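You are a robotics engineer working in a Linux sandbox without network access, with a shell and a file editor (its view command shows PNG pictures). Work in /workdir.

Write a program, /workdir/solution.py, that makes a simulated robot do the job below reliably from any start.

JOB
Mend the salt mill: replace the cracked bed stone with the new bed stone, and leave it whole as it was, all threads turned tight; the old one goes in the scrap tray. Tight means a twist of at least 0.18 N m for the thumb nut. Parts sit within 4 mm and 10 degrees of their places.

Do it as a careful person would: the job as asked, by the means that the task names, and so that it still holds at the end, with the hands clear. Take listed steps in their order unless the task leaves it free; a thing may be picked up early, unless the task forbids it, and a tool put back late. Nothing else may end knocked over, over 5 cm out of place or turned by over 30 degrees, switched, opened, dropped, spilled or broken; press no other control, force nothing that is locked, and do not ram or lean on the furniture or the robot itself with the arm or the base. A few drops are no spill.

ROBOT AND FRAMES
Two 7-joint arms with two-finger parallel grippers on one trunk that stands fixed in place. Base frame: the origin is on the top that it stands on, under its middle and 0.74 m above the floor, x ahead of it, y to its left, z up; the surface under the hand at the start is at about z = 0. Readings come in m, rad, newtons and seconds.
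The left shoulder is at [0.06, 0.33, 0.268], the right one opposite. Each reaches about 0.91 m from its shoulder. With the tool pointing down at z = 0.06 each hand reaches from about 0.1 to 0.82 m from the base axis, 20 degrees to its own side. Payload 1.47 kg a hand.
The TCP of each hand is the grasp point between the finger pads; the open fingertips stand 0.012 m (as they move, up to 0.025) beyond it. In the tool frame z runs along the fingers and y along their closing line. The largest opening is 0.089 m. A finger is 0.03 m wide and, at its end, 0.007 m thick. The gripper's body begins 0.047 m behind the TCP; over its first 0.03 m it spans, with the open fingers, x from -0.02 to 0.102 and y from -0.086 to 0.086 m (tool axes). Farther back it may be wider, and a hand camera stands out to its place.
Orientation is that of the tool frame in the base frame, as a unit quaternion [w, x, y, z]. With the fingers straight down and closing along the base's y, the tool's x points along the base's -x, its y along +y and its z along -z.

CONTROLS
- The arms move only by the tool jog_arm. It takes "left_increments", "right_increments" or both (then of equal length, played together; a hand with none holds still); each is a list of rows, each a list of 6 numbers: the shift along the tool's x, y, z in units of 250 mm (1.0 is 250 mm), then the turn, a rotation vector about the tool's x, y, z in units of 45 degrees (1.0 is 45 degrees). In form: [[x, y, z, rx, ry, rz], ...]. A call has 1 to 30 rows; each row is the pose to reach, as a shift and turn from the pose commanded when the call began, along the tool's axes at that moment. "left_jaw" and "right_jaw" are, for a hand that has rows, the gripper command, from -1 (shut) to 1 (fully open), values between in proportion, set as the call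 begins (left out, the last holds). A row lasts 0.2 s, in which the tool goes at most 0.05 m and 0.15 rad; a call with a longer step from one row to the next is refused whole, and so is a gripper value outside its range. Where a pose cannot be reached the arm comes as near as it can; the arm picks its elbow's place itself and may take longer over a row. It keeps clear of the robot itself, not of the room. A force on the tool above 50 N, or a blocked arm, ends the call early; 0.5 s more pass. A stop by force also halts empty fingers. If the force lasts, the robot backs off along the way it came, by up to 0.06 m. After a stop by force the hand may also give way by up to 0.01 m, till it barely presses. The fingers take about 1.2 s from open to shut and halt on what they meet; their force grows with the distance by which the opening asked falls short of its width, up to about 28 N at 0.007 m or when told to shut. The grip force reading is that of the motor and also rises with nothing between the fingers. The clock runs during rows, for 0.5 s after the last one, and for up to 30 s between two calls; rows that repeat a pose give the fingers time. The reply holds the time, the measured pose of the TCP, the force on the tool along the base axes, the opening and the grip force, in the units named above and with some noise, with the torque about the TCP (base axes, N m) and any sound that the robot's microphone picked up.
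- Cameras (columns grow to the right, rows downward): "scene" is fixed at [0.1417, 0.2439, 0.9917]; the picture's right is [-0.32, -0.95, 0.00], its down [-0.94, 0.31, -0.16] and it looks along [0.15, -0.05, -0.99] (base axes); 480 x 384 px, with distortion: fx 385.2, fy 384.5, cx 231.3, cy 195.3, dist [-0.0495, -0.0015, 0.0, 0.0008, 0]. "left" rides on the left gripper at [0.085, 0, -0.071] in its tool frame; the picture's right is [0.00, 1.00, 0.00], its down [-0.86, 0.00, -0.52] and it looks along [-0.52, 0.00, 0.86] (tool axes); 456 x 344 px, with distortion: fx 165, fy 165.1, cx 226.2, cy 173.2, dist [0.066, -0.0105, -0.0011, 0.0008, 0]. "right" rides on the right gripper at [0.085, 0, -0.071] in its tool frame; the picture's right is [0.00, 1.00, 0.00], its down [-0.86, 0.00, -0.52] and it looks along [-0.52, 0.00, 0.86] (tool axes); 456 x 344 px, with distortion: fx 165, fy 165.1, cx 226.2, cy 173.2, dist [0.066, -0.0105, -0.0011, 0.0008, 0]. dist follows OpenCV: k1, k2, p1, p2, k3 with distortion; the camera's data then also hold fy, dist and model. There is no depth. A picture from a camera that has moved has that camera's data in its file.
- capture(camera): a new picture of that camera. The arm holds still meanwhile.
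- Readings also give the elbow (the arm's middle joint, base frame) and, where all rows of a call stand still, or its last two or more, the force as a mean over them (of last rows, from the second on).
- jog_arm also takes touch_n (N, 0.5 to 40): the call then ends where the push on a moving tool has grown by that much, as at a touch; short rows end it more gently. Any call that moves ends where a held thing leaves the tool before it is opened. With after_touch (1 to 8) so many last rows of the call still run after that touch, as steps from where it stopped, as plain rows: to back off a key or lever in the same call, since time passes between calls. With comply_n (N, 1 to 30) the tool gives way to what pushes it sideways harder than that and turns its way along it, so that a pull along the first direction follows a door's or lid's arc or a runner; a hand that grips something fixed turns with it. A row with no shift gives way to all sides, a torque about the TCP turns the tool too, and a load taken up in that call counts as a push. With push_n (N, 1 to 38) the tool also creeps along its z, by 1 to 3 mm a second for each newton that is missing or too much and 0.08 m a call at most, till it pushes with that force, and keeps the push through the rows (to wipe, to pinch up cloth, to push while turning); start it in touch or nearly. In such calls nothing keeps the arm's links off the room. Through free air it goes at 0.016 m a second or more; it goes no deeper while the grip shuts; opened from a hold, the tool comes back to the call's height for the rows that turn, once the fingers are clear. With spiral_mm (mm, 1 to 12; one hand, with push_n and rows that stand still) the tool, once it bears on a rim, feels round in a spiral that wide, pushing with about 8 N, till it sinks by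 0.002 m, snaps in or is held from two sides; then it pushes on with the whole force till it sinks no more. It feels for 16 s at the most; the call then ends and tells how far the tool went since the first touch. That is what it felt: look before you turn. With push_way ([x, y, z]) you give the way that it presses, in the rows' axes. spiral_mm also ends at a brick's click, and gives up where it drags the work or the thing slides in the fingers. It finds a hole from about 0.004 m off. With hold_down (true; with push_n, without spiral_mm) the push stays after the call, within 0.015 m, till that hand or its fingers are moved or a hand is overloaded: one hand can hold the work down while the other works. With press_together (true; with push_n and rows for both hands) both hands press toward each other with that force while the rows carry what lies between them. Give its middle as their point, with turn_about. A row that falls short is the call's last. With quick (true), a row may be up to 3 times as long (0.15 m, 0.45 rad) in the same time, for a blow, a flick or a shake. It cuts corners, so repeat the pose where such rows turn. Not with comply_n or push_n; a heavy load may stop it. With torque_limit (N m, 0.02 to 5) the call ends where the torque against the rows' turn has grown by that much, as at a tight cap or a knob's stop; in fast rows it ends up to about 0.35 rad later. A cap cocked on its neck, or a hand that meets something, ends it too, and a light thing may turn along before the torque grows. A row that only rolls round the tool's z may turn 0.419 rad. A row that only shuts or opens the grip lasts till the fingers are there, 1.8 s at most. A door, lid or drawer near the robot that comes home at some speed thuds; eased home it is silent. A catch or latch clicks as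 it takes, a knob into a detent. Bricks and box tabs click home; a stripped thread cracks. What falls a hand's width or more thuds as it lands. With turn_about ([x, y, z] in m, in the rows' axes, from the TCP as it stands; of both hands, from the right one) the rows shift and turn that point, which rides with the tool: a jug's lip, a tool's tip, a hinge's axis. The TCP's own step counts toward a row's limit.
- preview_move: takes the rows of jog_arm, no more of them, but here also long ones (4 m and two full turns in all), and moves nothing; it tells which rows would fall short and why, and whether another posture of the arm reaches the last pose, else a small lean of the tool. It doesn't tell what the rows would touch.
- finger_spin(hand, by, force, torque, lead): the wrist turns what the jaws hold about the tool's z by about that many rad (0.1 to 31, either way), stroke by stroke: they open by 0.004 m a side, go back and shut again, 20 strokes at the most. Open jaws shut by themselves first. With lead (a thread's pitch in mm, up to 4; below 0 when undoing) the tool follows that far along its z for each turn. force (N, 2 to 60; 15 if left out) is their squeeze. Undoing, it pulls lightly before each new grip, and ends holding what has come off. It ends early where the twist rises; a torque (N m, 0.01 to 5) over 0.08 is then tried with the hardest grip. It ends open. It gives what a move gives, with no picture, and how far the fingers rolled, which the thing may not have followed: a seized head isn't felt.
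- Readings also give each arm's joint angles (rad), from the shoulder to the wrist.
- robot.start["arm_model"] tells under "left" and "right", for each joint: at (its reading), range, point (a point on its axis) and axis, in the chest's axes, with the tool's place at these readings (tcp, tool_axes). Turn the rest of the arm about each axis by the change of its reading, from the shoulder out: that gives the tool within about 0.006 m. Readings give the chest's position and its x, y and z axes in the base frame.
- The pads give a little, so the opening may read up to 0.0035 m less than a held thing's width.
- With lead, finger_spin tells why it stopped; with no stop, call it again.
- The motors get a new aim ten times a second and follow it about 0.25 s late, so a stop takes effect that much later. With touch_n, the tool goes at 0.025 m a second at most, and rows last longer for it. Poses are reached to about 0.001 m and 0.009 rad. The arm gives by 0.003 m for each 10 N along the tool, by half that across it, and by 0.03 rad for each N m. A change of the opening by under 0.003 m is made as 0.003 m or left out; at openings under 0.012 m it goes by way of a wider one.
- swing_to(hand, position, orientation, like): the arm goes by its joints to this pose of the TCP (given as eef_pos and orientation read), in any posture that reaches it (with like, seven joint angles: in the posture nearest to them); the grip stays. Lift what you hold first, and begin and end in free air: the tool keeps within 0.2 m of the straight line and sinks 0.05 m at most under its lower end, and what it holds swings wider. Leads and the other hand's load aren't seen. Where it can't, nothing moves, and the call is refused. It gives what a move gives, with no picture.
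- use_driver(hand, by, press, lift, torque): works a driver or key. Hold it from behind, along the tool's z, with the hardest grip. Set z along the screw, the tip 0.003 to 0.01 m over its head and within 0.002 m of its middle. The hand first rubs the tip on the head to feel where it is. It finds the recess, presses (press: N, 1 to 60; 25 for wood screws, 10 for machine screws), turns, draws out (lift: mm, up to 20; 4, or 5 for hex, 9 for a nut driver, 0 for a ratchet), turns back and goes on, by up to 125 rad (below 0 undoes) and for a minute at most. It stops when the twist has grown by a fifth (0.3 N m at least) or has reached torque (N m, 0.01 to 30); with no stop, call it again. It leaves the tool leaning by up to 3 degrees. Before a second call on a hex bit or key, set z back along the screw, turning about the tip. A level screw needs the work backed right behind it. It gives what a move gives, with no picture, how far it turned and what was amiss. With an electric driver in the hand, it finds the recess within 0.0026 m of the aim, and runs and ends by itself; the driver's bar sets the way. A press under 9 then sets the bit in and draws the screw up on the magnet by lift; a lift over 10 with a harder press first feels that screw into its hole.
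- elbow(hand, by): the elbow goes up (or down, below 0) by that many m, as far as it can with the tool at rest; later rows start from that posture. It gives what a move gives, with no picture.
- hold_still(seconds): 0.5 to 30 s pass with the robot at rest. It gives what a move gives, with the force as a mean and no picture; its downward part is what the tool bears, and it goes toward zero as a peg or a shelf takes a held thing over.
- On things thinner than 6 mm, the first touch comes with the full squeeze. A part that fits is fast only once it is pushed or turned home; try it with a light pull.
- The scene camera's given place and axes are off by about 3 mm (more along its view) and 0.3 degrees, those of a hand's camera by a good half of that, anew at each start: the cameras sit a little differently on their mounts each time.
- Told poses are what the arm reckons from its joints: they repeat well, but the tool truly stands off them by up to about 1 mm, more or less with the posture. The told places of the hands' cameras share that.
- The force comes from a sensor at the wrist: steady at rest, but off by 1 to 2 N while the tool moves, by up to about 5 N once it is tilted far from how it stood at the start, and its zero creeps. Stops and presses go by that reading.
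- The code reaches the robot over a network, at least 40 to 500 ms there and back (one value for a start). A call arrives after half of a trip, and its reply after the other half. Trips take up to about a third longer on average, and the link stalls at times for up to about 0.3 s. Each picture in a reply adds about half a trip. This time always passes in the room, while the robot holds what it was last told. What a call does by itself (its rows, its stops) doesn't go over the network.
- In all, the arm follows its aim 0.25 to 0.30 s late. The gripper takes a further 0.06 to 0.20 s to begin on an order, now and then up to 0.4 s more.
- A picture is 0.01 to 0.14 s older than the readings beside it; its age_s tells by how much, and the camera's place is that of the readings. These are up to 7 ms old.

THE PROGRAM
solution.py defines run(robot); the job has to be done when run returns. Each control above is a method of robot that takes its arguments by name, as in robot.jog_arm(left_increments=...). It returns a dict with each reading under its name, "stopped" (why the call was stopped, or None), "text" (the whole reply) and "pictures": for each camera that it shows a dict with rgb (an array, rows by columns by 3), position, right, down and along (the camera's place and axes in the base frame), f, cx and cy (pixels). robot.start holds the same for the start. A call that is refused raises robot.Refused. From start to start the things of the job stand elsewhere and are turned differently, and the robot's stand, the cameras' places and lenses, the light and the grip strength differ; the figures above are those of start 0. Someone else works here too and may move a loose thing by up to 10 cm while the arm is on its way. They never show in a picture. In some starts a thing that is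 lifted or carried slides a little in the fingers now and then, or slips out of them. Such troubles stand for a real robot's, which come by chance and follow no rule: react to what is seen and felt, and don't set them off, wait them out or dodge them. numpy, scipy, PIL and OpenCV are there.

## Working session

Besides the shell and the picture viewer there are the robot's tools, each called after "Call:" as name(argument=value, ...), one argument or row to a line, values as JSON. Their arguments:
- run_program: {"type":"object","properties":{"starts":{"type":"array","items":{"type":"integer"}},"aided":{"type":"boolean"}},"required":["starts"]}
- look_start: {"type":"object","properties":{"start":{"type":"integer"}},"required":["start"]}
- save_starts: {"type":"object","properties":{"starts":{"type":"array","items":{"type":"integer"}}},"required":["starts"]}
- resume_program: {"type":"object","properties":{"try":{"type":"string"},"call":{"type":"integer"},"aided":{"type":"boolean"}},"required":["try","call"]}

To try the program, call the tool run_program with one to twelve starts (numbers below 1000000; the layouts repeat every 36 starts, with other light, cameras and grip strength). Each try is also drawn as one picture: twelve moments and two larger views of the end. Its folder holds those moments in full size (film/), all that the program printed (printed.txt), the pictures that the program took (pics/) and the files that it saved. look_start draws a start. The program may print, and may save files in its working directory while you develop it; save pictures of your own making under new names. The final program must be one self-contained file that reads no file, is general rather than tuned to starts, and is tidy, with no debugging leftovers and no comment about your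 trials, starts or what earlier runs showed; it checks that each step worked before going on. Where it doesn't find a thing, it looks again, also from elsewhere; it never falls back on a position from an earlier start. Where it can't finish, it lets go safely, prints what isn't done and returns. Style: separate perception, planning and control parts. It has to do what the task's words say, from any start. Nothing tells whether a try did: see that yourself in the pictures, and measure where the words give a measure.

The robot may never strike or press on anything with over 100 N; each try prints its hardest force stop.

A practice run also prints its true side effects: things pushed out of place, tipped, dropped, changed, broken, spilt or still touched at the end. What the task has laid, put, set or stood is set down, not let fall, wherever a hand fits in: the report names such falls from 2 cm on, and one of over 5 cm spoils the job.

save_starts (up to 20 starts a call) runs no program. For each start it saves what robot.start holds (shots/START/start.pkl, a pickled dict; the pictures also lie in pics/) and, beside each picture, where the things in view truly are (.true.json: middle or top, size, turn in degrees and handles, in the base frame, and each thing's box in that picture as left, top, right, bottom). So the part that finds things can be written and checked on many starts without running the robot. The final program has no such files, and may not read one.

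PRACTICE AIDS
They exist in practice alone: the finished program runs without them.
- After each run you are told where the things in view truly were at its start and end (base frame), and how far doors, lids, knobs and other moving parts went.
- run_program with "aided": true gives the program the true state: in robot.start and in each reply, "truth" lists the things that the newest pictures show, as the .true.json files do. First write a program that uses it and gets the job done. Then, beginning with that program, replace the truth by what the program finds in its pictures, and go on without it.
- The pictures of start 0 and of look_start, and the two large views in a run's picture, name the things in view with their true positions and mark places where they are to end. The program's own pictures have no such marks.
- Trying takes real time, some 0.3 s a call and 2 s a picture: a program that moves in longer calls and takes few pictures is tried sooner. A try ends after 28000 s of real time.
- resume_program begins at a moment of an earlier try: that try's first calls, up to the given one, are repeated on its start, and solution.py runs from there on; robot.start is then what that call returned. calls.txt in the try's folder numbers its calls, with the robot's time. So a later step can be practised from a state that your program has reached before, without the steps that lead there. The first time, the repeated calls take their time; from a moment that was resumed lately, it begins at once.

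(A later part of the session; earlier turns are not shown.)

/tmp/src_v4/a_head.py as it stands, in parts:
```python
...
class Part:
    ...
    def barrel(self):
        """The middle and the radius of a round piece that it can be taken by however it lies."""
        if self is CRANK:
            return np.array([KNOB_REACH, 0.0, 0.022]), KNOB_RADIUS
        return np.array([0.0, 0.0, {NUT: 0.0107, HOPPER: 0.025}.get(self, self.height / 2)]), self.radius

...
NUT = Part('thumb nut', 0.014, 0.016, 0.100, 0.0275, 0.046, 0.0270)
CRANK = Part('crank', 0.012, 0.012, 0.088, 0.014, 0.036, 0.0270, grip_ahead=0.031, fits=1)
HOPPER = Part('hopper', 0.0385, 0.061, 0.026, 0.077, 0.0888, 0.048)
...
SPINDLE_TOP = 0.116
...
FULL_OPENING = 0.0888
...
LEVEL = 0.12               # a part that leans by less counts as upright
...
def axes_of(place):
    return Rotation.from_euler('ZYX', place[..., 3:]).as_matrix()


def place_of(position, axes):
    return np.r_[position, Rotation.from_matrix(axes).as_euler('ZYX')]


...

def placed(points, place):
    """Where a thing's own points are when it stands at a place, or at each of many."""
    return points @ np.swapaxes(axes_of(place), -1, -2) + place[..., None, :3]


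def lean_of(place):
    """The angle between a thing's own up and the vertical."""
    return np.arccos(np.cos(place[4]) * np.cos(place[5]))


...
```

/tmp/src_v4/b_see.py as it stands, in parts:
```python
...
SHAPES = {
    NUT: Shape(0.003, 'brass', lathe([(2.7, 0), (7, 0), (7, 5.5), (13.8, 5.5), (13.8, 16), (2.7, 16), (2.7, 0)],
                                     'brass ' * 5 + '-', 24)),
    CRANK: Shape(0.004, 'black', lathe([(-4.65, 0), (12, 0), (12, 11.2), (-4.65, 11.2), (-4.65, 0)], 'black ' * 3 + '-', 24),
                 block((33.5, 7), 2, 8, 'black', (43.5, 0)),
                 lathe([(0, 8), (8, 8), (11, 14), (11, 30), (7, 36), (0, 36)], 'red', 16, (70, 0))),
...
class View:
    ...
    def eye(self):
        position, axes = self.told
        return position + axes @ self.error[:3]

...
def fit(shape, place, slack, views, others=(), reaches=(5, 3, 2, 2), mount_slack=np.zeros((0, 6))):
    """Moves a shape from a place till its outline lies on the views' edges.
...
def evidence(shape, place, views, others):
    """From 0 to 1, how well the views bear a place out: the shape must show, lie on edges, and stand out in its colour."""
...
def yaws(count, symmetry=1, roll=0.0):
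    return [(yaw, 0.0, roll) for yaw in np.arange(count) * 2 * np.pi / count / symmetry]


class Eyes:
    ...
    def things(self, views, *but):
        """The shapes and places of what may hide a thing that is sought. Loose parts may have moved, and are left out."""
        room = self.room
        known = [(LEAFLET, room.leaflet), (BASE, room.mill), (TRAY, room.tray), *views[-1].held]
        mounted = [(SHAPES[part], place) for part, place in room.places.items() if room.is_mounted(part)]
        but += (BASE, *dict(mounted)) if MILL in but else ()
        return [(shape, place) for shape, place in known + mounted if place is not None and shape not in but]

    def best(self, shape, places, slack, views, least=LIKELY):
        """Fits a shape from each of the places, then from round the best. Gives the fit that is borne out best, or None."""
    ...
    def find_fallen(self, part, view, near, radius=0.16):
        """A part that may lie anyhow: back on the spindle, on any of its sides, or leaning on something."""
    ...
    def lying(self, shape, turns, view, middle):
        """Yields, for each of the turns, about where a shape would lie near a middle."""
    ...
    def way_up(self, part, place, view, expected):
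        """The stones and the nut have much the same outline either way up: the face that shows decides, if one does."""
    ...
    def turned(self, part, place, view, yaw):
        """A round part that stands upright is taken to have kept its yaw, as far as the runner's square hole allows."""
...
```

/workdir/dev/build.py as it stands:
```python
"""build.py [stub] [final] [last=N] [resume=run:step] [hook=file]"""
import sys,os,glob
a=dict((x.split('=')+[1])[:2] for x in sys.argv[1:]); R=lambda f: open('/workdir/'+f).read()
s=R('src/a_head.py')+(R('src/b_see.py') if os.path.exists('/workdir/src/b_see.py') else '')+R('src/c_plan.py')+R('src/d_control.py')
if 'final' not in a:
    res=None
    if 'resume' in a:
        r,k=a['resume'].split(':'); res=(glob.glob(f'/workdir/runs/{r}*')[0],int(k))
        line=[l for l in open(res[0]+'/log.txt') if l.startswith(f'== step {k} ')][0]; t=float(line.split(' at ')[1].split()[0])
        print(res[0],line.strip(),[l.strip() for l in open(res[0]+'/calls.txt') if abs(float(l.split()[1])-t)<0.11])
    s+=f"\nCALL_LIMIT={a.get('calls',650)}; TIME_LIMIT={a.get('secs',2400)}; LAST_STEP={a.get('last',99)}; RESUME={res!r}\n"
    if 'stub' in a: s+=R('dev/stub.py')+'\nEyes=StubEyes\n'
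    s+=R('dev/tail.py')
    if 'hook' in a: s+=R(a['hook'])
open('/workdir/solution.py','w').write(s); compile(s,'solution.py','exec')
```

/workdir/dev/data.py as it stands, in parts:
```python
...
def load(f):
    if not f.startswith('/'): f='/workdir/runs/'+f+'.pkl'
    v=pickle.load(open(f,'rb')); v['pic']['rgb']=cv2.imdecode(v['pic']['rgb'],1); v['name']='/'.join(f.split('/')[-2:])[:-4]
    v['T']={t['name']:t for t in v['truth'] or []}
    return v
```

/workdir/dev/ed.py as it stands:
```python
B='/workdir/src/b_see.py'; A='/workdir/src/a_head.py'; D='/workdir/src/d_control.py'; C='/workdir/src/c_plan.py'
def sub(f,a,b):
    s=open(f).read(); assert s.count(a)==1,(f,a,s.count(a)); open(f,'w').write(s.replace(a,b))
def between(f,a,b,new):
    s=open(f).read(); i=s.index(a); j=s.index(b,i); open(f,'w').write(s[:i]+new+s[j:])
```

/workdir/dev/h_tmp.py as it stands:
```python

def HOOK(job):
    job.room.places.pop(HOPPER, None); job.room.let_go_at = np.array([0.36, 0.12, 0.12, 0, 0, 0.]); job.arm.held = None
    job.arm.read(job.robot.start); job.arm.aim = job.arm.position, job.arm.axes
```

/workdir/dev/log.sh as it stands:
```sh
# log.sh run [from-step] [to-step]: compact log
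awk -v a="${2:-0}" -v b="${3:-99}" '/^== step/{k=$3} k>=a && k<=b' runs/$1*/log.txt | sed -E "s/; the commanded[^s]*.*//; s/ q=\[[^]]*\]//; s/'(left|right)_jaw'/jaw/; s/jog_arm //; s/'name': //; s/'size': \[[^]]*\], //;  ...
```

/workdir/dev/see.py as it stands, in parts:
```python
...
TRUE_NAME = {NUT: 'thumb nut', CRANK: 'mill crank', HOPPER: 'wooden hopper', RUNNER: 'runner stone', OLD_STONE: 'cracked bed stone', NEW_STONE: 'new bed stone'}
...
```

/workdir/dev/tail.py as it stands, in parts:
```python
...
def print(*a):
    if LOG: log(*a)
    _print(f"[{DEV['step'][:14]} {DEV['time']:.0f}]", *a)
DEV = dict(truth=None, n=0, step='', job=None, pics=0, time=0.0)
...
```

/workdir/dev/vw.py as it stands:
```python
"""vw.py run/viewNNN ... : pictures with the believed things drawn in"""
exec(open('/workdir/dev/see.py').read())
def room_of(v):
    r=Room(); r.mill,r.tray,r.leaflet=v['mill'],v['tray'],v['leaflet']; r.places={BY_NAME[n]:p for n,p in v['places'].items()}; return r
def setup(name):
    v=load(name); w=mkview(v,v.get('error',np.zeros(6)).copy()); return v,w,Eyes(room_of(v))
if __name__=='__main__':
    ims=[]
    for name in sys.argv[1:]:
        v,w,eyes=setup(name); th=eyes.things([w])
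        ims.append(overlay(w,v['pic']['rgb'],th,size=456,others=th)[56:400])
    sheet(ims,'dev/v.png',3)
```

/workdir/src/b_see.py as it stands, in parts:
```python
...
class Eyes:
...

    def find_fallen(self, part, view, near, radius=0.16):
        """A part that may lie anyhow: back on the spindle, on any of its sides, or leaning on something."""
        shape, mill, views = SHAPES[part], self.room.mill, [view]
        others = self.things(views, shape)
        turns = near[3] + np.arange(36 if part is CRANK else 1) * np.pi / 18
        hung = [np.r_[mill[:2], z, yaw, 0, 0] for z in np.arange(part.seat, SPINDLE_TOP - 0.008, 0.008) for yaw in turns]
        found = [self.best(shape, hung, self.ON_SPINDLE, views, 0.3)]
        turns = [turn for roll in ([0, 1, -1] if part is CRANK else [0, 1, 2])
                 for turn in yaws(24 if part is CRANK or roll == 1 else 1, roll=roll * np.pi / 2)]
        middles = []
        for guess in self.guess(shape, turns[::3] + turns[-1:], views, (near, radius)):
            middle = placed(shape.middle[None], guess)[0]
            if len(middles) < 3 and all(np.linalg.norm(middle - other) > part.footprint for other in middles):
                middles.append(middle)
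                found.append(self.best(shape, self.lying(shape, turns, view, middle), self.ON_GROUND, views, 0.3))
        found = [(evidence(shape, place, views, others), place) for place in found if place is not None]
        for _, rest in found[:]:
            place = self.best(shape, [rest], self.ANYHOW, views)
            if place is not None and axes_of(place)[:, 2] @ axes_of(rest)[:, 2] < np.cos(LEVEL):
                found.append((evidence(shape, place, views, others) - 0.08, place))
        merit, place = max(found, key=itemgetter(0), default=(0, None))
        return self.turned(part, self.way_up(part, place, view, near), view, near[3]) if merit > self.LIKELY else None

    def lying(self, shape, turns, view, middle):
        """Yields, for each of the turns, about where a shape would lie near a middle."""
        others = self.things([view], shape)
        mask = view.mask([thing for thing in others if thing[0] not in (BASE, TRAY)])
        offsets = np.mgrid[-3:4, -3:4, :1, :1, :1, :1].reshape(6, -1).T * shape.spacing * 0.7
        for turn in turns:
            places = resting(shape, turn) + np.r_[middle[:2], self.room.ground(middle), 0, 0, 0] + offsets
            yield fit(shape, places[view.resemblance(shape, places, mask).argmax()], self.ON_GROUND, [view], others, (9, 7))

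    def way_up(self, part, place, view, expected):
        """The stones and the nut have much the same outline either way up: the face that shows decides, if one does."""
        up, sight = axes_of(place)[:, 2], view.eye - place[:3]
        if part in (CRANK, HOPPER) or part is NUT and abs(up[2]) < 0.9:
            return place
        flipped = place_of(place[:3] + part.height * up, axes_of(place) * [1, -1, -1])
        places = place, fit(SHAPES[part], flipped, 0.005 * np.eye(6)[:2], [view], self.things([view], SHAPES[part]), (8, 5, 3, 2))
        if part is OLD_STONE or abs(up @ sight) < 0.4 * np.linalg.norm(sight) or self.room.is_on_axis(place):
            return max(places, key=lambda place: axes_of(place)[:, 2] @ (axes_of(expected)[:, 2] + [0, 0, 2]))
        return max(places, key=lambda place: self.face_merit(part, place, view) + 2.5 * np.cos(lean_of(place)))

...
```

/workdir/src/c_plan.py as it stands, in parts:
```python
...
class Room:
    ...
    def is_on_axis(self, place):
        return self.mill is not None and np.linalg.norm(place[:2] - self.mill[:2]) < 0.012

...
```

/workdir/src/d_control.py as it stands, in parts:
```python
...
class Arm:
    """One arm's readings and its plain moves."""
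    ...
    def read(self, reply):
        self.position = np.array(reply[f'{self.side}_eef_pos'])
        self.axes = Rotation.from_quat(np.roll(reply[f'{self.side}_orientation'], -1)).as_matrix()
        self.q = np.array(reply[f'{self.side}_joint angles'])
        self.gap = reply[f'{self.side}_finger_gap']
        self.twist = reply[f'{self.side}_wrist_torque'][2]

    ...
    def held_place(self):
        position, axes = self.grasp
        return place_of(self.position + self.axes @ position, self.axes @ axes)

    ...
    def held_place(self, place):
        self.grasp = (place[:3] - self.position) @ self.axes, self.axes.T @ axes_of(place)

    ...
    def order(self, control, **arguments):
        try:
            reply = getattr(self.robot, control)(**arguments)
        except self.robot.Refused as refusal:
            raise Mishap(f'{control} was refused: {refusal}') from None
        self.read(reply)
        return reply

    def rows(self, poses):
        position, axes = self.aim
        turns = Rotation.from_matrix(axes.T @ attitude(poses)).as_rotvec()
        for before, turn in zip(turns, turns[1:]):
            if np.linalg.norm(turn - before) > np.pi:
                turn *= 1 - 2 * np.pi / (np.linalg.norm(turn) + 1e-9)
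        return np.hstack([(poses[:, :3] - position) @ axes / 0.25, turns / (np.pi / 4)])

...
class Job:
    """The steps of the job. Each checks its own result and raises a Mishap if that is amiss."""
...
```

```bash
cd /workdir && export OMP_NUM_THREADS=1 OPENBLAS_NUM_THREADS=1 && cat > dev/t18.py <<'E'
"""find_fallen against the truth, on all stored views of parts that lie over"""
exec(open('/workdir/dev/vw.py').read().split("if __name__")[0])
k,n=int(sys.argv[1]),int(sys.argv[2]); want=sys.argv[3:] ; good=bad=0; seen=set()
for i,f in enumerate(sorted(glob.glob('/workdir/runs/0[3-9]*/view*.pkl'))):
    if i%n!=k: continue
    name=f.split('runs/')[1][:-4]; v=load(name)
    part=next((p for p in TRUE_NAME if p.name[:5] in v['step']),None)
    if not v['truth'] or v['held'] or part is None or want and not any(w in part.name for w in want): continue
    t=next((t for t in v['truth'] if t['name']==TRUE_NAME[part]),None)
    if t is None or t.get('tilt',0)<10 or t['centre'][2]<-0.1: continue
    key=(name[:12],tuple(v['pose'].round(2)))
    if key in seen: continue
    seen.add(key)
    v,w,eyes=setup(name); sh=SHAPES[part]; near=eyes.room.places.pop(part,None)
    if near is None or os.environ.get('BLIND'): near=np.r_[np.array(t['centre'][:2])+0.03,0.1,0,0,0]
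    t0=time.time(); b=eyes.find_fallen(part,w,near)
    err=np.inf if b is None else np.linalg.norm(placed(sh.middle[None],b)[0]-t['centre'])*1000
    tilt=None if b is None else np.degrees(lean_of(b))
    ok=err<7 and abs(tilt-t['tilt'])<20 ; good+=ok; bad+=not ok
    if not ok: print(name,part.name,'z %.2f'%v['pose'][2],'err %.0f'%err,'tilt',t['tilt'],tilt and round(tilt),b is not None and round(float(evidence(sh,b,[w],eyes.things([w],sh))),2),'%.1fs'%(time.time()-t0),flush=True)
print('good',good,'bad',bad)
E
(python3 dev/t18.py 0 2 > /tmp/a.txt 2>&1 & python3 dev/t18.py 1 2 > /tmp/b.txt 2>&1; wait); sort /tmp/a.txt /tmp/b.txt
```

```text
033_start101/view002 thumb nut z 0.26 err 7 tilt 90 0.0 0.74 0.8s
036_start2/view007 thumb nut z 0.26 err 7 tilt 180 90 0.76 1.0s
046_start127/view001 hopper z 0.18 err 14 tilt 90 90 0.55 1.6s
046_start127/view003 hopper z 0.10 err 16 tilt 90 90 0.59 2.0s
046_start127/view007 hopper z 0.10 err 16 tilt 90 90 0.59 2.1s
046_start127/view019 hopper z 0.10 err 16 tilt 90 90 0.59 1.6s
046_start127/view024 hopper z 0.07 err 19 tilt 90 90 0.5 1.0s
good 16 bad 5
good 21 bad 2
```

```bash
cd /workdir && export OMP_NUM_THREADS=1 OPENBLAS_NUM_THREADS=1 && python3 - <<'E'
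exec(open('dev/ed.py').read())
between(B,"    def find_fallen(self","    def lying(self",'''    def find_fallen(self, part, view, near, radius=0.16):
        """A part that may lie anyhow: back on the spindle, on any of its sides, or leaning on something."""
        shape, mill, views = SHAPES[part], self.room.mill, [view]
        turns = near[3] + np.arange(36 if part is CRANK else 1) * np.pi / 18
        hung = [np.r_[mill[:2], z, yaw, 0, 0] for z in np.arange(part.seat, SPINDLE_TOP - 0.008, 0.008) for yaw in turns]
        rests = [self.best(shape, hung, self.ON_SPINDLE, views, 0.3), *self.rests(part, view, near, radius)]
        others = self.things(views, shape)
        found = [(evidence(shape, place, views, others), place) for place in rests if place is not None]
        for _, rest in found[:]:
            place = self.best(shape, [rest], self.ANYHOW, views)
            if place is not None and axes_of(place)[:, 2] @ axes_of(rest)[:, 2] < np.cos(LEVEL):
                found.append((evidence(shape, place, views, others) - 0.08, place))
        merit, place = max(found, key=itemgetter(0), default=(0, None))
        return self.turned(part, self.way_up(part, place, view, near), view, near[3]) if merit > self.LIKELY else None

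    def rests(self, part, view, near, radius):
        """Yields how a part may rest on the ground: where it was last seen, and at the few likeliest points round there."""
        shape = SHAPES[part]
        turns = [turn for roll in ([0, 1, -1] if part is CRANK else [0, 1, 2])
                 for turn in yaws(24 if part is CRANK or roll == 1 else 1, roll=roll * np.pi / 2)]
        if not self.room.is_on_axis(near) and placed(shape.corners[:, 0], near)[:, 2].min() < 0.01:
            yield self.best(shape, [near], self.ON_GROUND, [view], 0.3)
        middles = []
        for guess in self.guess(shape, turns[::3] + turns[-1:], [view], (near, radius)):
            middle = placed(shape.middle[None], guess)[0]
            if len(middles) < 3 and all(np.linalg.norm(middle - other) > part.footprint for other in middles):
                middles.append(middle)
                place = self.best(shape, self.lying(shape, turns, view, middle), self.ON_GROUND, [view], 0.3)
                yield place
                if place is not None and part in (NUT, HOPPER) and abs(axes_of(place)[2, 2]) < LEVEL:
                    yield self.best(shape, [end_for_end(place, 2 * part.barrel[0][2])], self.ON_GROUND, [view], 0.3)

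''')
sub(B,"""        flipped = place_of(place[:3] + part.height * up, axes_of(place) * [1, -1, -1])
        places = place, fit(SHAPES[part], flipped, 0.005 * np.eye(6)[:2], [view], self.things([view], SHAPES[part]), (8, 5, 3, 2))
""","""        shape, flipped = SHAPES[part], end_for_end(place, part.height)
        places = place, fit(shape, flipped, 0.005 * np.eye(6)[:2], [view], self.things([view], shape), (8, 5, 3, 2))
""")
sub(A,"""def placed(points, place):""","""def end_for_end(place, length):
    \"\"\"The place of a thing that is turned over within a length along its axis.\"\"\"
    axes = axes_of(place)
    return place_of(place[:3] + length * axes[:, 2], axes * [1, -1, -1])


def placed(points, place):""")
sub(A,"HOPPER: 0.025}","HOPPER: 0.024}")
E
for b in "" 1; do (BLIND=$b python3 dev/t18.py 0 2 > /tmp/a.txt 2>&1 & BLIND=$b python3 dev/t18.py 1 2 > /tmp/b.txt 2>&1; wait); sort /tmp/a.txt /tmp/b.txt; done
```

```text
033_start101/view002 thumb nut z 0.26 err 7 tilt 90 0.0 0.74 0.8s
036_start2/view007 thumb nut z 0.26 err 7 tilt 180 90 0.76 1.3s
046_start127/view001 hopper z 0.18 err 14 tilt 90 90 0.55 2.2s
good 19 bad 2
good 22 bad 1
033_start101/view002 thumb nut z 0.26 err 7 tilt 90 0.0 0.74 0.8s
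036_start2/view007 thumb nut z 0.26 err 7 tilt 180 90 0.76 1.3s
046_start127/view001 hopper z 0.18 err 14 tilt 90 90 0.55 2.1s
good 19 bad 2
good 22 bad 1
```

```bash
cd /workdir && python3 dev/build.py resume=045_start127:4 hook=dev/h_tmp.py last=5
```

```text
/workdir/runs/045_start127 == step 4 take the hopper off at 175.8 s, real 255 s, cpu 21 s, calls 84 ['84 175.8 s jog_arm']
```

Call:
resume_program(
  try="045_start127",
  call=94,
  aided=true,
)

```text
start 127: the program ran to its end; ended at 311 s after 59 calls; force stops 0; side effects: none; picture: runs/047_start127/film.png
truly, at the start (base frame, m): new bed stone middle [0.213, 0.078, 0.01], turned 8.0 degrees; runner stone middle [0.34, 0.25, 0.056], turned -90.0 degrees; wooden hopper middle [0.34, 0.25, 0.057], turned -90.0 degrees; mill crank middle [0.34, 0.215, 0.106], turned -90.0 degrees; thumb nut middle [0.34, 0.25, 0.108], turned -90.0 degrees; scrap top [0.22, -0.111, 0.004], turned 4.0 degrees; leaflet middle [0.576, 0.13, 0.133], turned -92.0 degrees; scrap tray middle [0.22, -0.111, 0.01], turned 4.0 degrees; salt crock middle [0.62, 0.52, 0.059], turned -90.0 degrees
truly, at the end (base frame, m): new bed stone middle [0.213, 0.078, 0.01], turned 8.0 degrees; runner stone middle [0.34, 0.25, 0.056], turned -90.0 degrees; wooden hopper middle [0.458, 0.523, 0.031], turned 9.0 degrees; mill crank middle [0.338, 0.546, 0.018], turned -90.0 degrees; cracked bed stone middle [0.34, 0.25, 0.036], turned -90.0 degrees; scrap top [0.22, -0.111, 0.004], turned 4.0 degrees; salt crock middle [0.62, 0.52, 0.059], turned -90.0 degrees; leaflet middle [0.577, 0.13, 0.133], turned -92.0 degrees
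```

```bash
cd /workdir && cat > dev/h_drop2.py <<'E'

DROPS = dict(rng=None, done=set())
_jog = Arm.jog
def jog(self, rows, opening=None, **options):
    rng = DROPS['rng']; key = DEV['step']
    if self.held and not options and opening is None and len(rows) >= 2 and key not in DROPS['done'] and self.held not in DEV['job'].room.places and key[0].isdigit() and np.abs(rows[-1, :2]).max() > 0.1:
        k = int(rng.integers(1, len(rows)))
        if _jog(self, rows[:k], None): return True
        DROPS['done'].add(key); part = self.held
        print('DROP', part.name, (self.held_place[:3] * 1000).round(0))
        step = rows[k] - rows[k - 1]; step[3:] = 0; step[2] = 0; gap = self.gap
        self.order('jog_arm', **{f'{self.side}_increments': [(0.7 * step).tolist(), (1.4 * step).tolist(), (2.1 * step).tolist()], f'{self.side}_jaw': float(min(1, 2 * (gap + 0.012) / FULL_OPENING - 1))})
        self.aim = self.position, self.axes
        return _jog(self, np.zeros((1, 6)), 0.0)
    return _jog(self, rows, opening, **options)
Arm.jog = jog
_steps = Job.steps
def steps(self):
    s = _steps(self)[:4]
    for k in range(3):
        s += [(f'{2 * k} off hopper', partial(self.move, HOPPER, self.lay_aside)), (f'{2 * k + 1} on hopper', partial(self.move, HOPPER, self.mount))]
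    return s
Job.steps = steps
def HOOK(job):
    DROPS['rng'] = np.random.default_rng(int(abs(job.arm.position[0]) * 1e6 + time.time()) % 100000)
E
python3 dev/build.py hook=dev/h_drop2.py calls=900
```

```text
(no output)
```

Call:
run_program(
  starts=[14,15,16,17,18,20],
  aided=true,
)

```text
start 14: the program ran to its end; ended at 230 s after 120 calls; force stops 0; side effects: none; picture: runs/048_start14/film.png
truly, at the start (base frame, m): new bed stone middle [0.281, -0.062, 0.01], turned -158.0 degrees; runner stone middle [0.34, 0.25, 0.056], turned -90.0 degrees; wooden hopper middle [0.34, 0.25, 0.057], turned -90.0 degrees; mill crank middle [0.34, 0.215, 0.106], turned -90.0 degrees; thumb nut middle [0.34, 0.25, 0.108], turned -90.0 degrees; scrap top [0.321, -0.182, 0.004], turned -89.0 degrees; leaflet middle [0.512, 0.045, 0.133], turned -89.0 degrees; salt crock middle [0.62, 0.52, 0.059], turned -90.0 degrees; scrap tray middle [0.321, -0.182, 0.01], turned -89.0 degrees
truly, at the end (base frame, m): new bed stone middle [0.281, -0.062, 0.01], turned -158.0 degrees; runner stone middle [0.339, 0.249, 0.056], turned -90.0 degrees; wooden hopper middle [0.67, 0.409, 0.031], turned -25.0 degrees; mill crank middle [0.335, 0.546, 0.018], turned -90.0 degrees; thumb nut middle [0.395, 0.413, 0.008], turned -102.0 degrees; cracked bed stone middle [0.34, 0.25, 0.036], turned -90.0 degrees; scrap top [0.321, -0.182, 0.004], turned -89.0 degrees
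[0 off hopper 185] DROP hopper [387. 283. 127.]
[0 off hopper 191] Mishap: the hopper left the fingers.
[0 off hopper 216] Mishap: the left arm has no clear way to where it is needed.
[0 off hopper 217] Mishap: the right arm has no clear way to where it is needed.
[0 off hopper 220] Mishap: the left arm has no clear way to where it is needed.
[0 off hopper 221] Mishap: the right arm has no clear way to where it is needed.
[0 off hopper 223] Mishap: the left arm has no clear way to where it is needed.
[0 off hopper 225] Mishap: the right arm has no clear way to where it is needed.
[0 off hopper 230] Not done: 0 off hopper

start 15: the program ran to its end; ended at 620 s after 375 calls; force stops 0; side effects: sm hopper on the floor; sm hopper was dropped, not set down; picture: runs/048_start15/film.png
truly, at the start (base frame, m): new bed stone middle [0.25, 0.203, 0.01], turned -13.0 degrees; runner stone middle [0.34, 0.3, 0.056], turned -90.0 degrees; wooden hopper middle [0.34, 0.3, 0.057], turned -90.0 degrees; mill crank middle [0.34, 0.265, 0.106], turned -90.0 degrees; thumb nut middle [0.34, 0.3, 0.108], turned -90.0 degrees; scrap top [0.34, -0.027, 0.004], turned -105.0 degrees; scrap tray middle [0.34, -0.027, 0.01], turned -105.0 degrees; leaflet middle [0.578, 0.238, 0.133], turned -93.0 degrees; salt crock middle [0.62, 0.57, 0.059], turned -90.0 degrees
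truly, at the end (base frame, m): new bed stone middle [0.25, 0.203, 0.01], turned -13.0 degrees; runner stone middle [0.34, 0.3, 0.056], turned -90.0 degrees; thumb nut middle [0.38, 0.452, 0.008], turned 166.0 degrees; cracked bed stone middle [0.34, 0.3, 0.036], turned -90.0 degrees; scrap top [0.34, -0.027, 0.004], turned -105.0 degrees
[0 off hopper 159] DROP hopper [384. 442. 128.]
[0 off hopper 164] Mishap: the hopper left the fingers.
[0 off hopper 189] Mishap: the hopper left the fingers.
[1 on hopper 233] DROP hopper [418. 466. 128.]
[1 on hopper 238] Mishap: the hopper left the fingers.
[2 off hopper 285] DROP hopper [384. 440. 127.]
[2 off hopper 290] Mishap: the hopper left the fingers.
[3 on hopper 343] DROP hopper [403. 414. 128.]
[3 on hopper 349] Mishap: the hopper left the fingers.
[3 on hopper 416] Mishap: the left hand has looked all round in vain.
[3 on hopper 440] Mishap: the right hand has looked all round in vain.
[3 on hopper 502] Mishap: the left hand has looked all round in vain.
[3 on hopper 525] Mishap: the right hand has looked all round in vain.
[3 on hopper 592] Mishap: the left hand has looked all round in vain.
[3 on hopper 616] Mishap: the right hand has looked all round in vain.
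[3 on hopper 620] Not done: 3 on hopper

start 16: the program ran to its end; ended at 1084 s after 592 calls; force stops 0; side effects: sm hopper was dropped, not set down; picture: runs/048_start16/film.png
truly, at the start (base frame, m): new bed stone middle [0.069, -0.09, 0.01], turned 153.0 degrees; runner stone middle [0.19, 0.0, 0.056], turned -90.0 degrees; wooden hopper middle [0.19, 0.0, 0.057], turned -90.0 degrees; mill crank middle [0.19, -0.035, 0.106], turned -90.0 degrees; thumb nut middle [0.19, 0.0, 0.108], turned -90.0 degrees; scrap top [0.206, -0.207, 0.004], turned 17.0 degrees; leaflet middle [0.496, -0.274, 0.133], turned -89.0 degrees; salt crock middle [0.47, 0.27, 0.059], turned -90.0 degrees; scrap tray middle [0.206, -0.207, 0.01], turned 17.0 degrees; herb crock middle [0.47, -0.57, 0.059], turned -90.0 degrees
truly, at the end (base frame, m): new bed stone middle [0.069, -0.09, 0.01], turned 153.0 degrees; runner stone middle [0.19, 0.0, 0.056], turned -90.0 degrees; wooden hopper middle [0.189, 0.0, 0.057], turned 48.0 degrees; mill crank middle [0.475, 0.08, 0.018], turned -90.0 degrees; thumb nut middle [0.347, 0.053, 0.008], turned -111.0 degrees; scrap top [0.206, -0.207, 0.004], turned 17.0 degrees; scrap tray middle [0.206, -0.207, 0.01], turned 17.0 degrees; salt crock middle [0.47, 0.27, 0.059], turned -90.0 degrees; leaflet middle [0.496, -0.274, 0.133], turned -89.0 degrees
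[0 off hopper 192] DROP hopper [250.  61. 128.]
[0 off hopper 198] Mishap: the hopper left the fingers.
[1 on hopper 328] DROP hopper [298. -96. 128.]
[1 on hopper 335] Mishap: the hopper left the fingers.
[2 off hopper 458] DROP hopper [273.  97. 128.]
[2 off hopper 465] Mishap: the hopper left the fingers.
[2 off hopper 473] Mishap: the left arm has no clear way to where it is needed.
[3 on hopper 607] Mishap: the hopper left the fingers.
[3 on hopper 634] DROP hopper [284. 152. 128.]
[3 on hopper 640] Mishap: the hopper left the fingers.
[3 on hopper 672] Mishap: the hopper left the fingers.
[3 on hopper 790] Mishap: the left arm has to do the work on the mill.
[4 off hopper 841] DROP hopper [273.  97. 128.]
[4 off hopper 848] Mishap: the hopper left the fingers.
[4 off hopper 916] Mishap: the hopper left the fingers.
[5 on hopper 1041] DROP hopper [293. -89. 128.]
[5 on hopper 1048] Mishap: the hopper left the fingers.
[5 on hopper 1083] DONE at 1083.3 s, real 1152 s, cpu 170 s, calls 592

start 17: the program ran to its end; ended at 310 s after 192 calls; force stops 0; side effects: none; picture: runs/048_start17/film.png
truly, at the start (base frame, m): new bed stone middle [0.192, 0.066, 0.01], turned 125.0 degrees; runner stone middle [0.29, 0.25, 0.056], turned -90.0 degrees; wooden hopper middle [0.29, 0.25, 0.057], turned -90.0 degrees; mill crank middle [0.29, 0.215, 0.106], turned -90.0 degrees; thumb nut middle [0.29, 0.25, 0.108], turned -90.0 degrees; scrap top [0.338, -0.172, 0.004], turned -107.0 degrees; leaflet middle [0.48, 0.191, 0.133], turned -80.0 degrees; salt crock middle [0.57, 0.52, 0.059], turned -90.0 degrees; scrap tray middle [0.338, -0.172, 0.01], turned -107.0 degrees
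truly, at the end (base frame, m): new bed stone middle [0.192, 0.066, 0.01], turned 125.0 degrees; runner stone middle [0.29, 0.25, 0.056], turned -90.0 degrees; wooden hopper middle [0.099, 0.227, 0.038], turned 165.0 degrees; mill crank middle [0.502, -0.173, 0.018], turned -30.0 degrees; thumb nut middle [0.322, 0.006, 0.008], turned -41.0 degrees; cracked bed stone middle [0.29, 0.25, 0.036], turned -90.0 degrees; scrap top [0.338, -0.172, 0.004], turned -107.0 degrees
[0 off hopper 200] DROP hopper [306. 176. 128.]
[0 off hopper 206] Mishap: the hopper left the fingers.
[0 off hopper 219] Mishap: the right arm has no clear way to where it is needed.
[0 off hopper 224] Mishap: the left arm has no clear way to where it is needed.
[0 off hopper 235] Mishap: the arm fell short of a pose.
[0 off hopper 244] Mishap: the arm fell short of a pose.
[0 off hopper 256] Mishap: the arm fell short of a pose.
[0 off hopper 305] Mishap: the right arm has no clear way to where it is needed.
[0 off hopper 310] Not done: 0 off hopper

start 18: the program ran to its end; ended at 929 s after 469 calls; force stops 0; side effects: sm hopper was dropped, not set down; picture: runs/048_start18/film.png
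truly, at the start (base frame, m): new bed stone middle [0.456, 0.105, 0.01], turned 54.0 degrees; runner stone middle [0.34, 0.3, 0.056], turned -90.0 degrees; wooden hopper middle [0.34, 0.3, 0.057], turned -90.0 degrees; mill crank middle [0.34, 0.265, 0.106], turned -90.0 degrees; thumb nut middle [0.34, 0.3, 0.108], turned -90.0 degrees; scrap top [0.281, 0.017, 0.004], turned -105.0 degrees; scrap tray middle [0.281, 0.017, 0.01], turned -105.0 degrees; leaflet middle [0.635, 0.264, 0.133], turned -85.0 degrees; salt crock middle [0.62, 0.57, 0.059], turned -90.0 degrees
truly, at the end (base frame, m): new bed stone middle [0.456, 0.105, 0.01], turned 54.0 degrees; runner stone middle [0.34, 0.3, 0.056], turned -90.0 degrees; wooden hopper middle [0.44, 0.535, 0.04], turned -3.0 degrees; mill crank middle [0.301, 0.585, 0.018], turned -31.0 degrees; thumb nut middle [0.371, 0.468, 0.008], turned -20.0 degrees; cracked bed stone middle [0.34, 0.3, 0.036], turned -90.0 degrees; scrap top [0.281, 0.017, 0.004], turned -105.0 degrees; salt crock middle [0.62, 0.57, 0.059], turned -90.0 degrees; leaflet middle [0.635, 0.264, 0.133], turned -85.0 degrees
[0 off hopper 185] DROP hopper [441. 527. 128.]
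[0 off hopper 192] Mishap: the hopper left the fingers.
[1 on hopper 244] DROP hopper [440. 524. 128.]
[1 on hopper 250] Mishap: the hopper left the fingers.
[2 off hopper 302] DROP hopper [399. 429. 128.]
[2 off hopper 310] Mishap: the hopper left the fingers.
[2 off hopper 335] Mishap: the hopper left the fingers.
[3 on hopper 389] DROP hopper [409. 402. 127.]
[3 on hopper 396] Mishap: the hopper left the fingers.
[3 on hopper 498] Mishap: the hopper could not be reached.
[3 on hopper 589] Mishap: the hopper could not be reached.
[3 on hopper 676] Mishap: the hopper could not be reached.
[3 on hopper 742] Mishap: the hopper could not be reached.
[3 on hopper 832] Mishap: the hopper could not be reached.
[3 on hopper 924] Mishap: the hopper could not be reached.
[3 on hopper 929] Not done: 3 on hopper

start 20: the program ran to its end; ended at 617 s after 348 calls; force stops 0; side effects: none; picture: runs/048_start20/film.png
truly, at the start (base frame, m): new bed stone middle [0.322, 0.027, 0.01], turned -81.0 degrees; runner stone middle [0.417, 0.219, 0.056], turned -135.0 degrees; wooden hopper middle [0.417, 0.219, 0.057], turned -135.0 degrees; mill crank middle [0.393, 0.195, 0.106], turned -135.0 degrees; thumb nut middle [0.417, 0.219, 0.108], turned -135.0 degrees; scrap top [0.19, 0.193, 0.004], turned -84.0 degrees; leaflet middle [0.578, -0.006, 0.133], turned -144.0 degrees; scrap tray middle [0.19, 0.193, 0.01], turned -84.0 degrees
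truly, at the end (base frame, m): new bed stone middle [0.322, 0.027, 0.01], turned -81.0 degrees; runner stone middle [0.417, 0.219, 0.056], turned -135.0 degrees; wooden hopper middle [0.635, 0.231, 0.04], turned 36.0 degrees; mill crank middle [0.617, 0.3, 0.018], turned -135.0 degrees; thumb nut middle [0.498, 0.372, 0.008], turned -27.0 degrees; cracked bed stone middle [0.417, 0.219, 0.036], turned -135.0 degrees; scrap top [0.19, 0.193, 0.004], turned -84.0 degrees; leaflet middle [0.578, -0.006, 0.133], turned -144.0 degrees; salt crock middle [0.806, 0.212, 0.059], turned -135.0 degrees; scrap tray middle [0.19, 0.193, 0.01], turned -84.0 degrees
[0 off hopper 175] DROP hopper [400. 362. 128.]
[0 off hopper 180] Mishap: the hopper left the fingers.
[0 off hopper 264] Mishap: the hopper could not be reached.
[0 off hopper 332] Mishap: the hopper could not be reached.
[0 off hopper 402] Mishap: the hopper could not be reached.
[0 off hopper 472] Mishap: the hopper could not be reached.
[0 off hopper 541] Mishap: the hopper could not be reached.
[0 off hopper 611] Mishap: the hopper could not be reached.
[0 off hopper 616] Not done: 0 off hopper
```

```bash
cd /workdir && python3 - <<'E'
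import cv2,numpy as np
ims=[cv2.imread(f'runs/048_start{s}/film.png')[600:1000,70:570] for s in (14,15,17,18,20,16)]
cv2.imwrite('dev/v.png',np.vstack([np.hstack(ims[:3]),np.hstack(ims[3:])]))
E
for s in 18 20; do echo "--- $s"; bash dev/log.sh 048_start$s $([ $s = 18 ] && echo 7 || echo 4) 9 | sed -n '/DROP/,$p' | grep -v "view" | head -36 | cut -c1-150; done
```

```text
--- 18
DROP hopper [409. 402. 127.]
   390.8 l n=3 {jaw: 1.0} p=[0.3472, 0.3414, 0.175] yaw=-119 F=[0.4, -0.3, 0.1] Tz=0.0 g=0.0887 heard: thud
   393.1 l n=1 {jaw: -1.0} p=[0.3476, 0.3418, 0.175] yaw=-119 F=[0.1, 0.1, 0.1] Tz=0.0 g=0.0
   395.6 l n=1 {jaw: 1.0} p=[0.3476, 0.3419, 0.1749] yaw=-119 F=[0.3, 0.0, 0.2] Tz=0.01 g=0.0887
Mishap: the hopper left the fingers.
   396.6 l n=1 {jaw: 1.0} p=[0.3476, 0.3418, 0.1749] yaw=-119 F=[0.3, -0.1, 0.0] Tz=0.0 g=0.0887
      find_fallen hopper -> None ev 0.34 1.6s
      find_fallen hopper -> None ev 0.33 1.0s
   401.7 l n=3 {jaw: 1.0} p=[0.3621, 0.369, 0.2606] yaw=-119 F=[-0.1, 0.1, 0.0] Tz=0.0 g=0.0887
      find_fallen hopper -> None ev 0.22 0.8s
      find_fallen hopper -> None ev 0.33 1.1s
   407.8 l n=10 {jaw: 1.0} p=[0.3261, 0.3629, 0.2596] yaw=-45 F=[0.3, -0.2, 0.4] Tz=0.0 g=0.0887
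      find_fallen hopper -> None ev 0.35 1.0s
      find_fallen hopper -> [414.1, 548.0, 38.5, 76.1, 0.0, 90.0] ev 0.57 2.9s
   418.1 l n=20 {jaw: 1.0} p=[0.4441, 0.5407, 0.1761] yaw=166 F=[0.3, -0.4, -0.2] Tz=0.0 g=0.0887
      find_fallen hopper -> [466.2, 536.7, 38.5, 264.7, 0.0, 90.0] ev 0.59 1.6s
   421.8 l n=2  p=[0.4496, 0.538, 0.113] yaw=175 F=[0.6, -0.3, 0.3] Tz=0.0 g=0.0887
   424.4 l n=9 {'touch_n': 5.0} p=[0.4491, 0.5377, 0.0725] yaw=175 F=[0.3, 0.0, 0.5] Tz=0.0 g=0.0887
      find_fallen hopper -> None ev 0.45 1.7s
   428.4 l n=3  p=[0.4491, 0.5372, 0.1756] yaw=175 F=[0.7, -0.1, 0.0] Tz=0.0 g=0.0887
      find_fallen hopper -> [464.2, 536.8, 38.5, 264.7, 0.0, 90.0] ev 0.63 1.7s
   437.1 l n=24 {jaw: 1.0} p=[0.4328, 0.5396, 0.1764] yaw=-5 F=[0.9, -0.3, 0.4] Tz=0.01 g=0.0887
   438.7 l n=2  p=[0.432, 0.5394, 0.1111] yaw=-5 F=[0.5, 0.2, 0.0] Tz=-0.01 g=0.0887
   441.2 l n=8 {'touch_n': 5.0} p=[0.4326, 0.5395, 0.0714] yaw=-5 F=[0.4, -0.1, 0.6] Tz=0.0 g=0.0887
      find_fallen hopper -> None ev 0.53 1.9s
   445.2 l n=3  p=[0.4322, 0.5392, 0.1764] yaw=-5 F=[0.4, -0.1, -0.1] Tz=0.0 g=0.0887
      find_fallen hopper -> [413.6, 539.5, 38.5, 84.5, 0.0, 90.0] ev 0.60 2.7s
   454.7 l n=24 {jaw: 1.0} p=[0.445, 0.5365, 0.1759] yaw=174 F=[-0.6, 0.4, 0.2] Tz=0.01 g=0.0887
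   456.3 l n=2  p=[0.445, 0.5367, 0.1111] yaw=174 F=[0.0, -0.4, 0.2] Tz=0.0 g=0.0887
   458.7 l n=8 {'touch_n': 5.0} p=[0.4456, 0.5364, 0.0717] yaw=174 F=[0.1, 0.2, 0.1] Tz=0.01 g=0.0887
      find_fallen hopper -> None ev 0.40 2.3s
   463.1 l n=3  p=[0.4449, 0.5365, 0.1751] yaw=174 F=[0.0, -0.1, -0.5] Tz=0.0 g=0.0887
      find_fallen hopper -> [463.5, 539.6, 38.5, 270.1, 0.0, 90.0] ev 0.57 1.7s
   471.8 l n=25 {jaw: 1.0} p=[0.4324, 0.5398, 0.1762] yaw=1 F=[0.3, 0.3, -0.2] Tz=0.01 g=0.0887
   473.4 l n=2  p=[0.4325, 0.5396, 0.1132] yaw=0 F=[0.1, 0.1, -0.2] Tz=0.0 g=0.0887
   476.1 l n=9 {'touch_n': 5.0} p=[0.4332, 0.5394, 0.0726] yaw=-0 F=[0.1, 0.4, -0.3] Tz=0.01 g=0.0887
--- 20
DROP hopper [400. 362. 128.]
   176.1 l n=3 {jaw: 1.0} p=[0.3585, 0.4033, 0.1752] yaw=-68 F=[-0.3, -0.2, 0.0] Tz=0.0 g=0.0889 heard: thud
   178.2 l n=1 {jaw: -1.0} p=[0.3586, 0.4033, 0.1751] yaw=-68 F=[-0.4, 0.0, -0.2] Tz=0.0 g=0.0
   180.4 l n=1 {jaw: 1.0} p=[0.3586, 0.4033, 0.175] yaw=-68 F=[-0.3, -0.1, -0.1] Tz=0.0 g=0.0889
Mishap: the hopper left the fingers.
   181.3 l n=1 {jaw: 1.0} p=[0.3586, 0.4033, 0.175] yaw=-68 F=[-0.3, -0.1, 0.0] Tz=0.0 g=0.0889
      find_fallen hopper -> None ev 0.29 1.5s
      find_fallen hopper -> None ev 0.16 0.8s
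   185.6 l n=3 {jaw: 1.0} p=[0.347, 0.4308, 0.2607] yaw=-68 F=[-0.6, -0.5, 0.0] Tz=0.0 g=0.0889
      find_fallen hopper -> None ev 0.24 0.8s
      find_fallen hopper -> None ev 0.44 2.2s
   195.5 l n=26 {jaw: 1.0} p=[0.3634, 0.3743, 0.2605] yaw=98 F=[-0.6, 0.0, -0.1] Tz=0.0 g=0.0889
      find_fallen hopper -> None ev 0.20 1.3s
      find_fallen hopper -> None ev 0.14 0.7s
   202.4 l n=16 {jaw: 1.0} p=[0.3821, 0.4219, 0.2606] yaw=-142 F=[-0.5, -0.4, 0.1] Tz=0.0 g=0.0889
      find_fallen hopper -> None ev 0.23 1.5s
      find_fallen hopper -> [662.9, 234.0, 38.5, 298.5, 0.0, 90.0] ev 0.52 1.3s
   209.8 l n=11 {jaw: 1.0} p=[0.6362, 0.2206, 0.1775] yaw=-61 F=[-0.6, -0.2, -0.4] Tz=0.0 g=0.0889
      find_fallen hopper -> [601.9, 245.2, 38.5, 54.0, 0.0, 90.0] ev 0.54 2.2s
   217.9 l n=21 {jaw: 1.0} p=[0.626, 0.2273, 0.1768] yaw=144 F=[-0.9, -0.3, 0.0] Tz=0.02 g=0.0889
   220.1 l n=2  p=[0.6266, 0.2279, 0.1141] yaw=144 F=[-0.8, -0.1, -0.1] Tz=0.02 g=0.0889
   222.7 l n=9 {'touch_n': 5.0} p=[0.6262, 0.2272, 0.0735] yaw=144 F=[-0.6, -0.2, -0.1] Tz=0.02 g=0.0889
      find_fallen hopper -> None ev 0.50 2.5s
   226.8 l n=3  p=[0.6263, 0.2273, 0.1765] yaw=144 F=[-0.8, -0.1, 0.0] Tz=0.02 g=0.0889
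      find_fallen hopper -> [616.8, 243.7, 38.5, 59.0, 0.0, 90.0] ev 0.63 3.3s
   231.9 l n=1 {jaw: 1.0} p=[0.643, 0.228, 0.176] yaw=149 F=[-0.6, -0.2, -0.2] Tz=0.01 g=0.0889
   233.4 l n=2  p=[0.6429, 0.228, 0.1138] yaw=149 F=[-0.7, -0.1, -0.1] Tz=0.02 g=0.0889
   235.7 l n=8 {'touch_n': 5.0} p=[0.643, 0.2283, 0.0735] yaw=149 F=[-0.7, -0.4, -0.1] Tz=0.03 g=0.0889
      find_fallen hopper -> None ev 0.49 2.7s
   240.1 l n=3  p=[0.6421, 0.2282, 0.1752] yaw=149 F=[-1.0, -0.5, -0.2] Tz=0.02 g=0.0889
      find_fallen hopper -> [615.6, 244.3, 38.5, 57.8, 0.0, 90.0] ev 0.63 3.3s
   245.2 l n=1 {jaw: 1.0} p=[0.6416, 0.2285, 0.1767] yaw=148 F=[-0.8, -0.2, -0.4] Tz=0.02 g=0.0889
   246.5 l n=2  p=[0.6412, 0.2282, 0.1143] yaw=148 F=[-0.6, -0.2, -0.5] Tz=0.02 g=0.0889
   249.1 l n=9 {'touch_n': 5.0} p=[0.6416, 0.2285, 0.0739] yaw=148 F=[-0.6, -0.1, -0.1] Tz=0.02 g=0.0889
      find_fallen hopper -> [627.1, 251.0, 38.5, 31.5, 0.0, 90.0] ev 0.52 2.9s
   253.7 l n=3  p=[0.6408, 0.2288, 0.1759] yaw=148 F=[-0.7, -0.3, -0.1] Tz=0.01 g=0.0889
```

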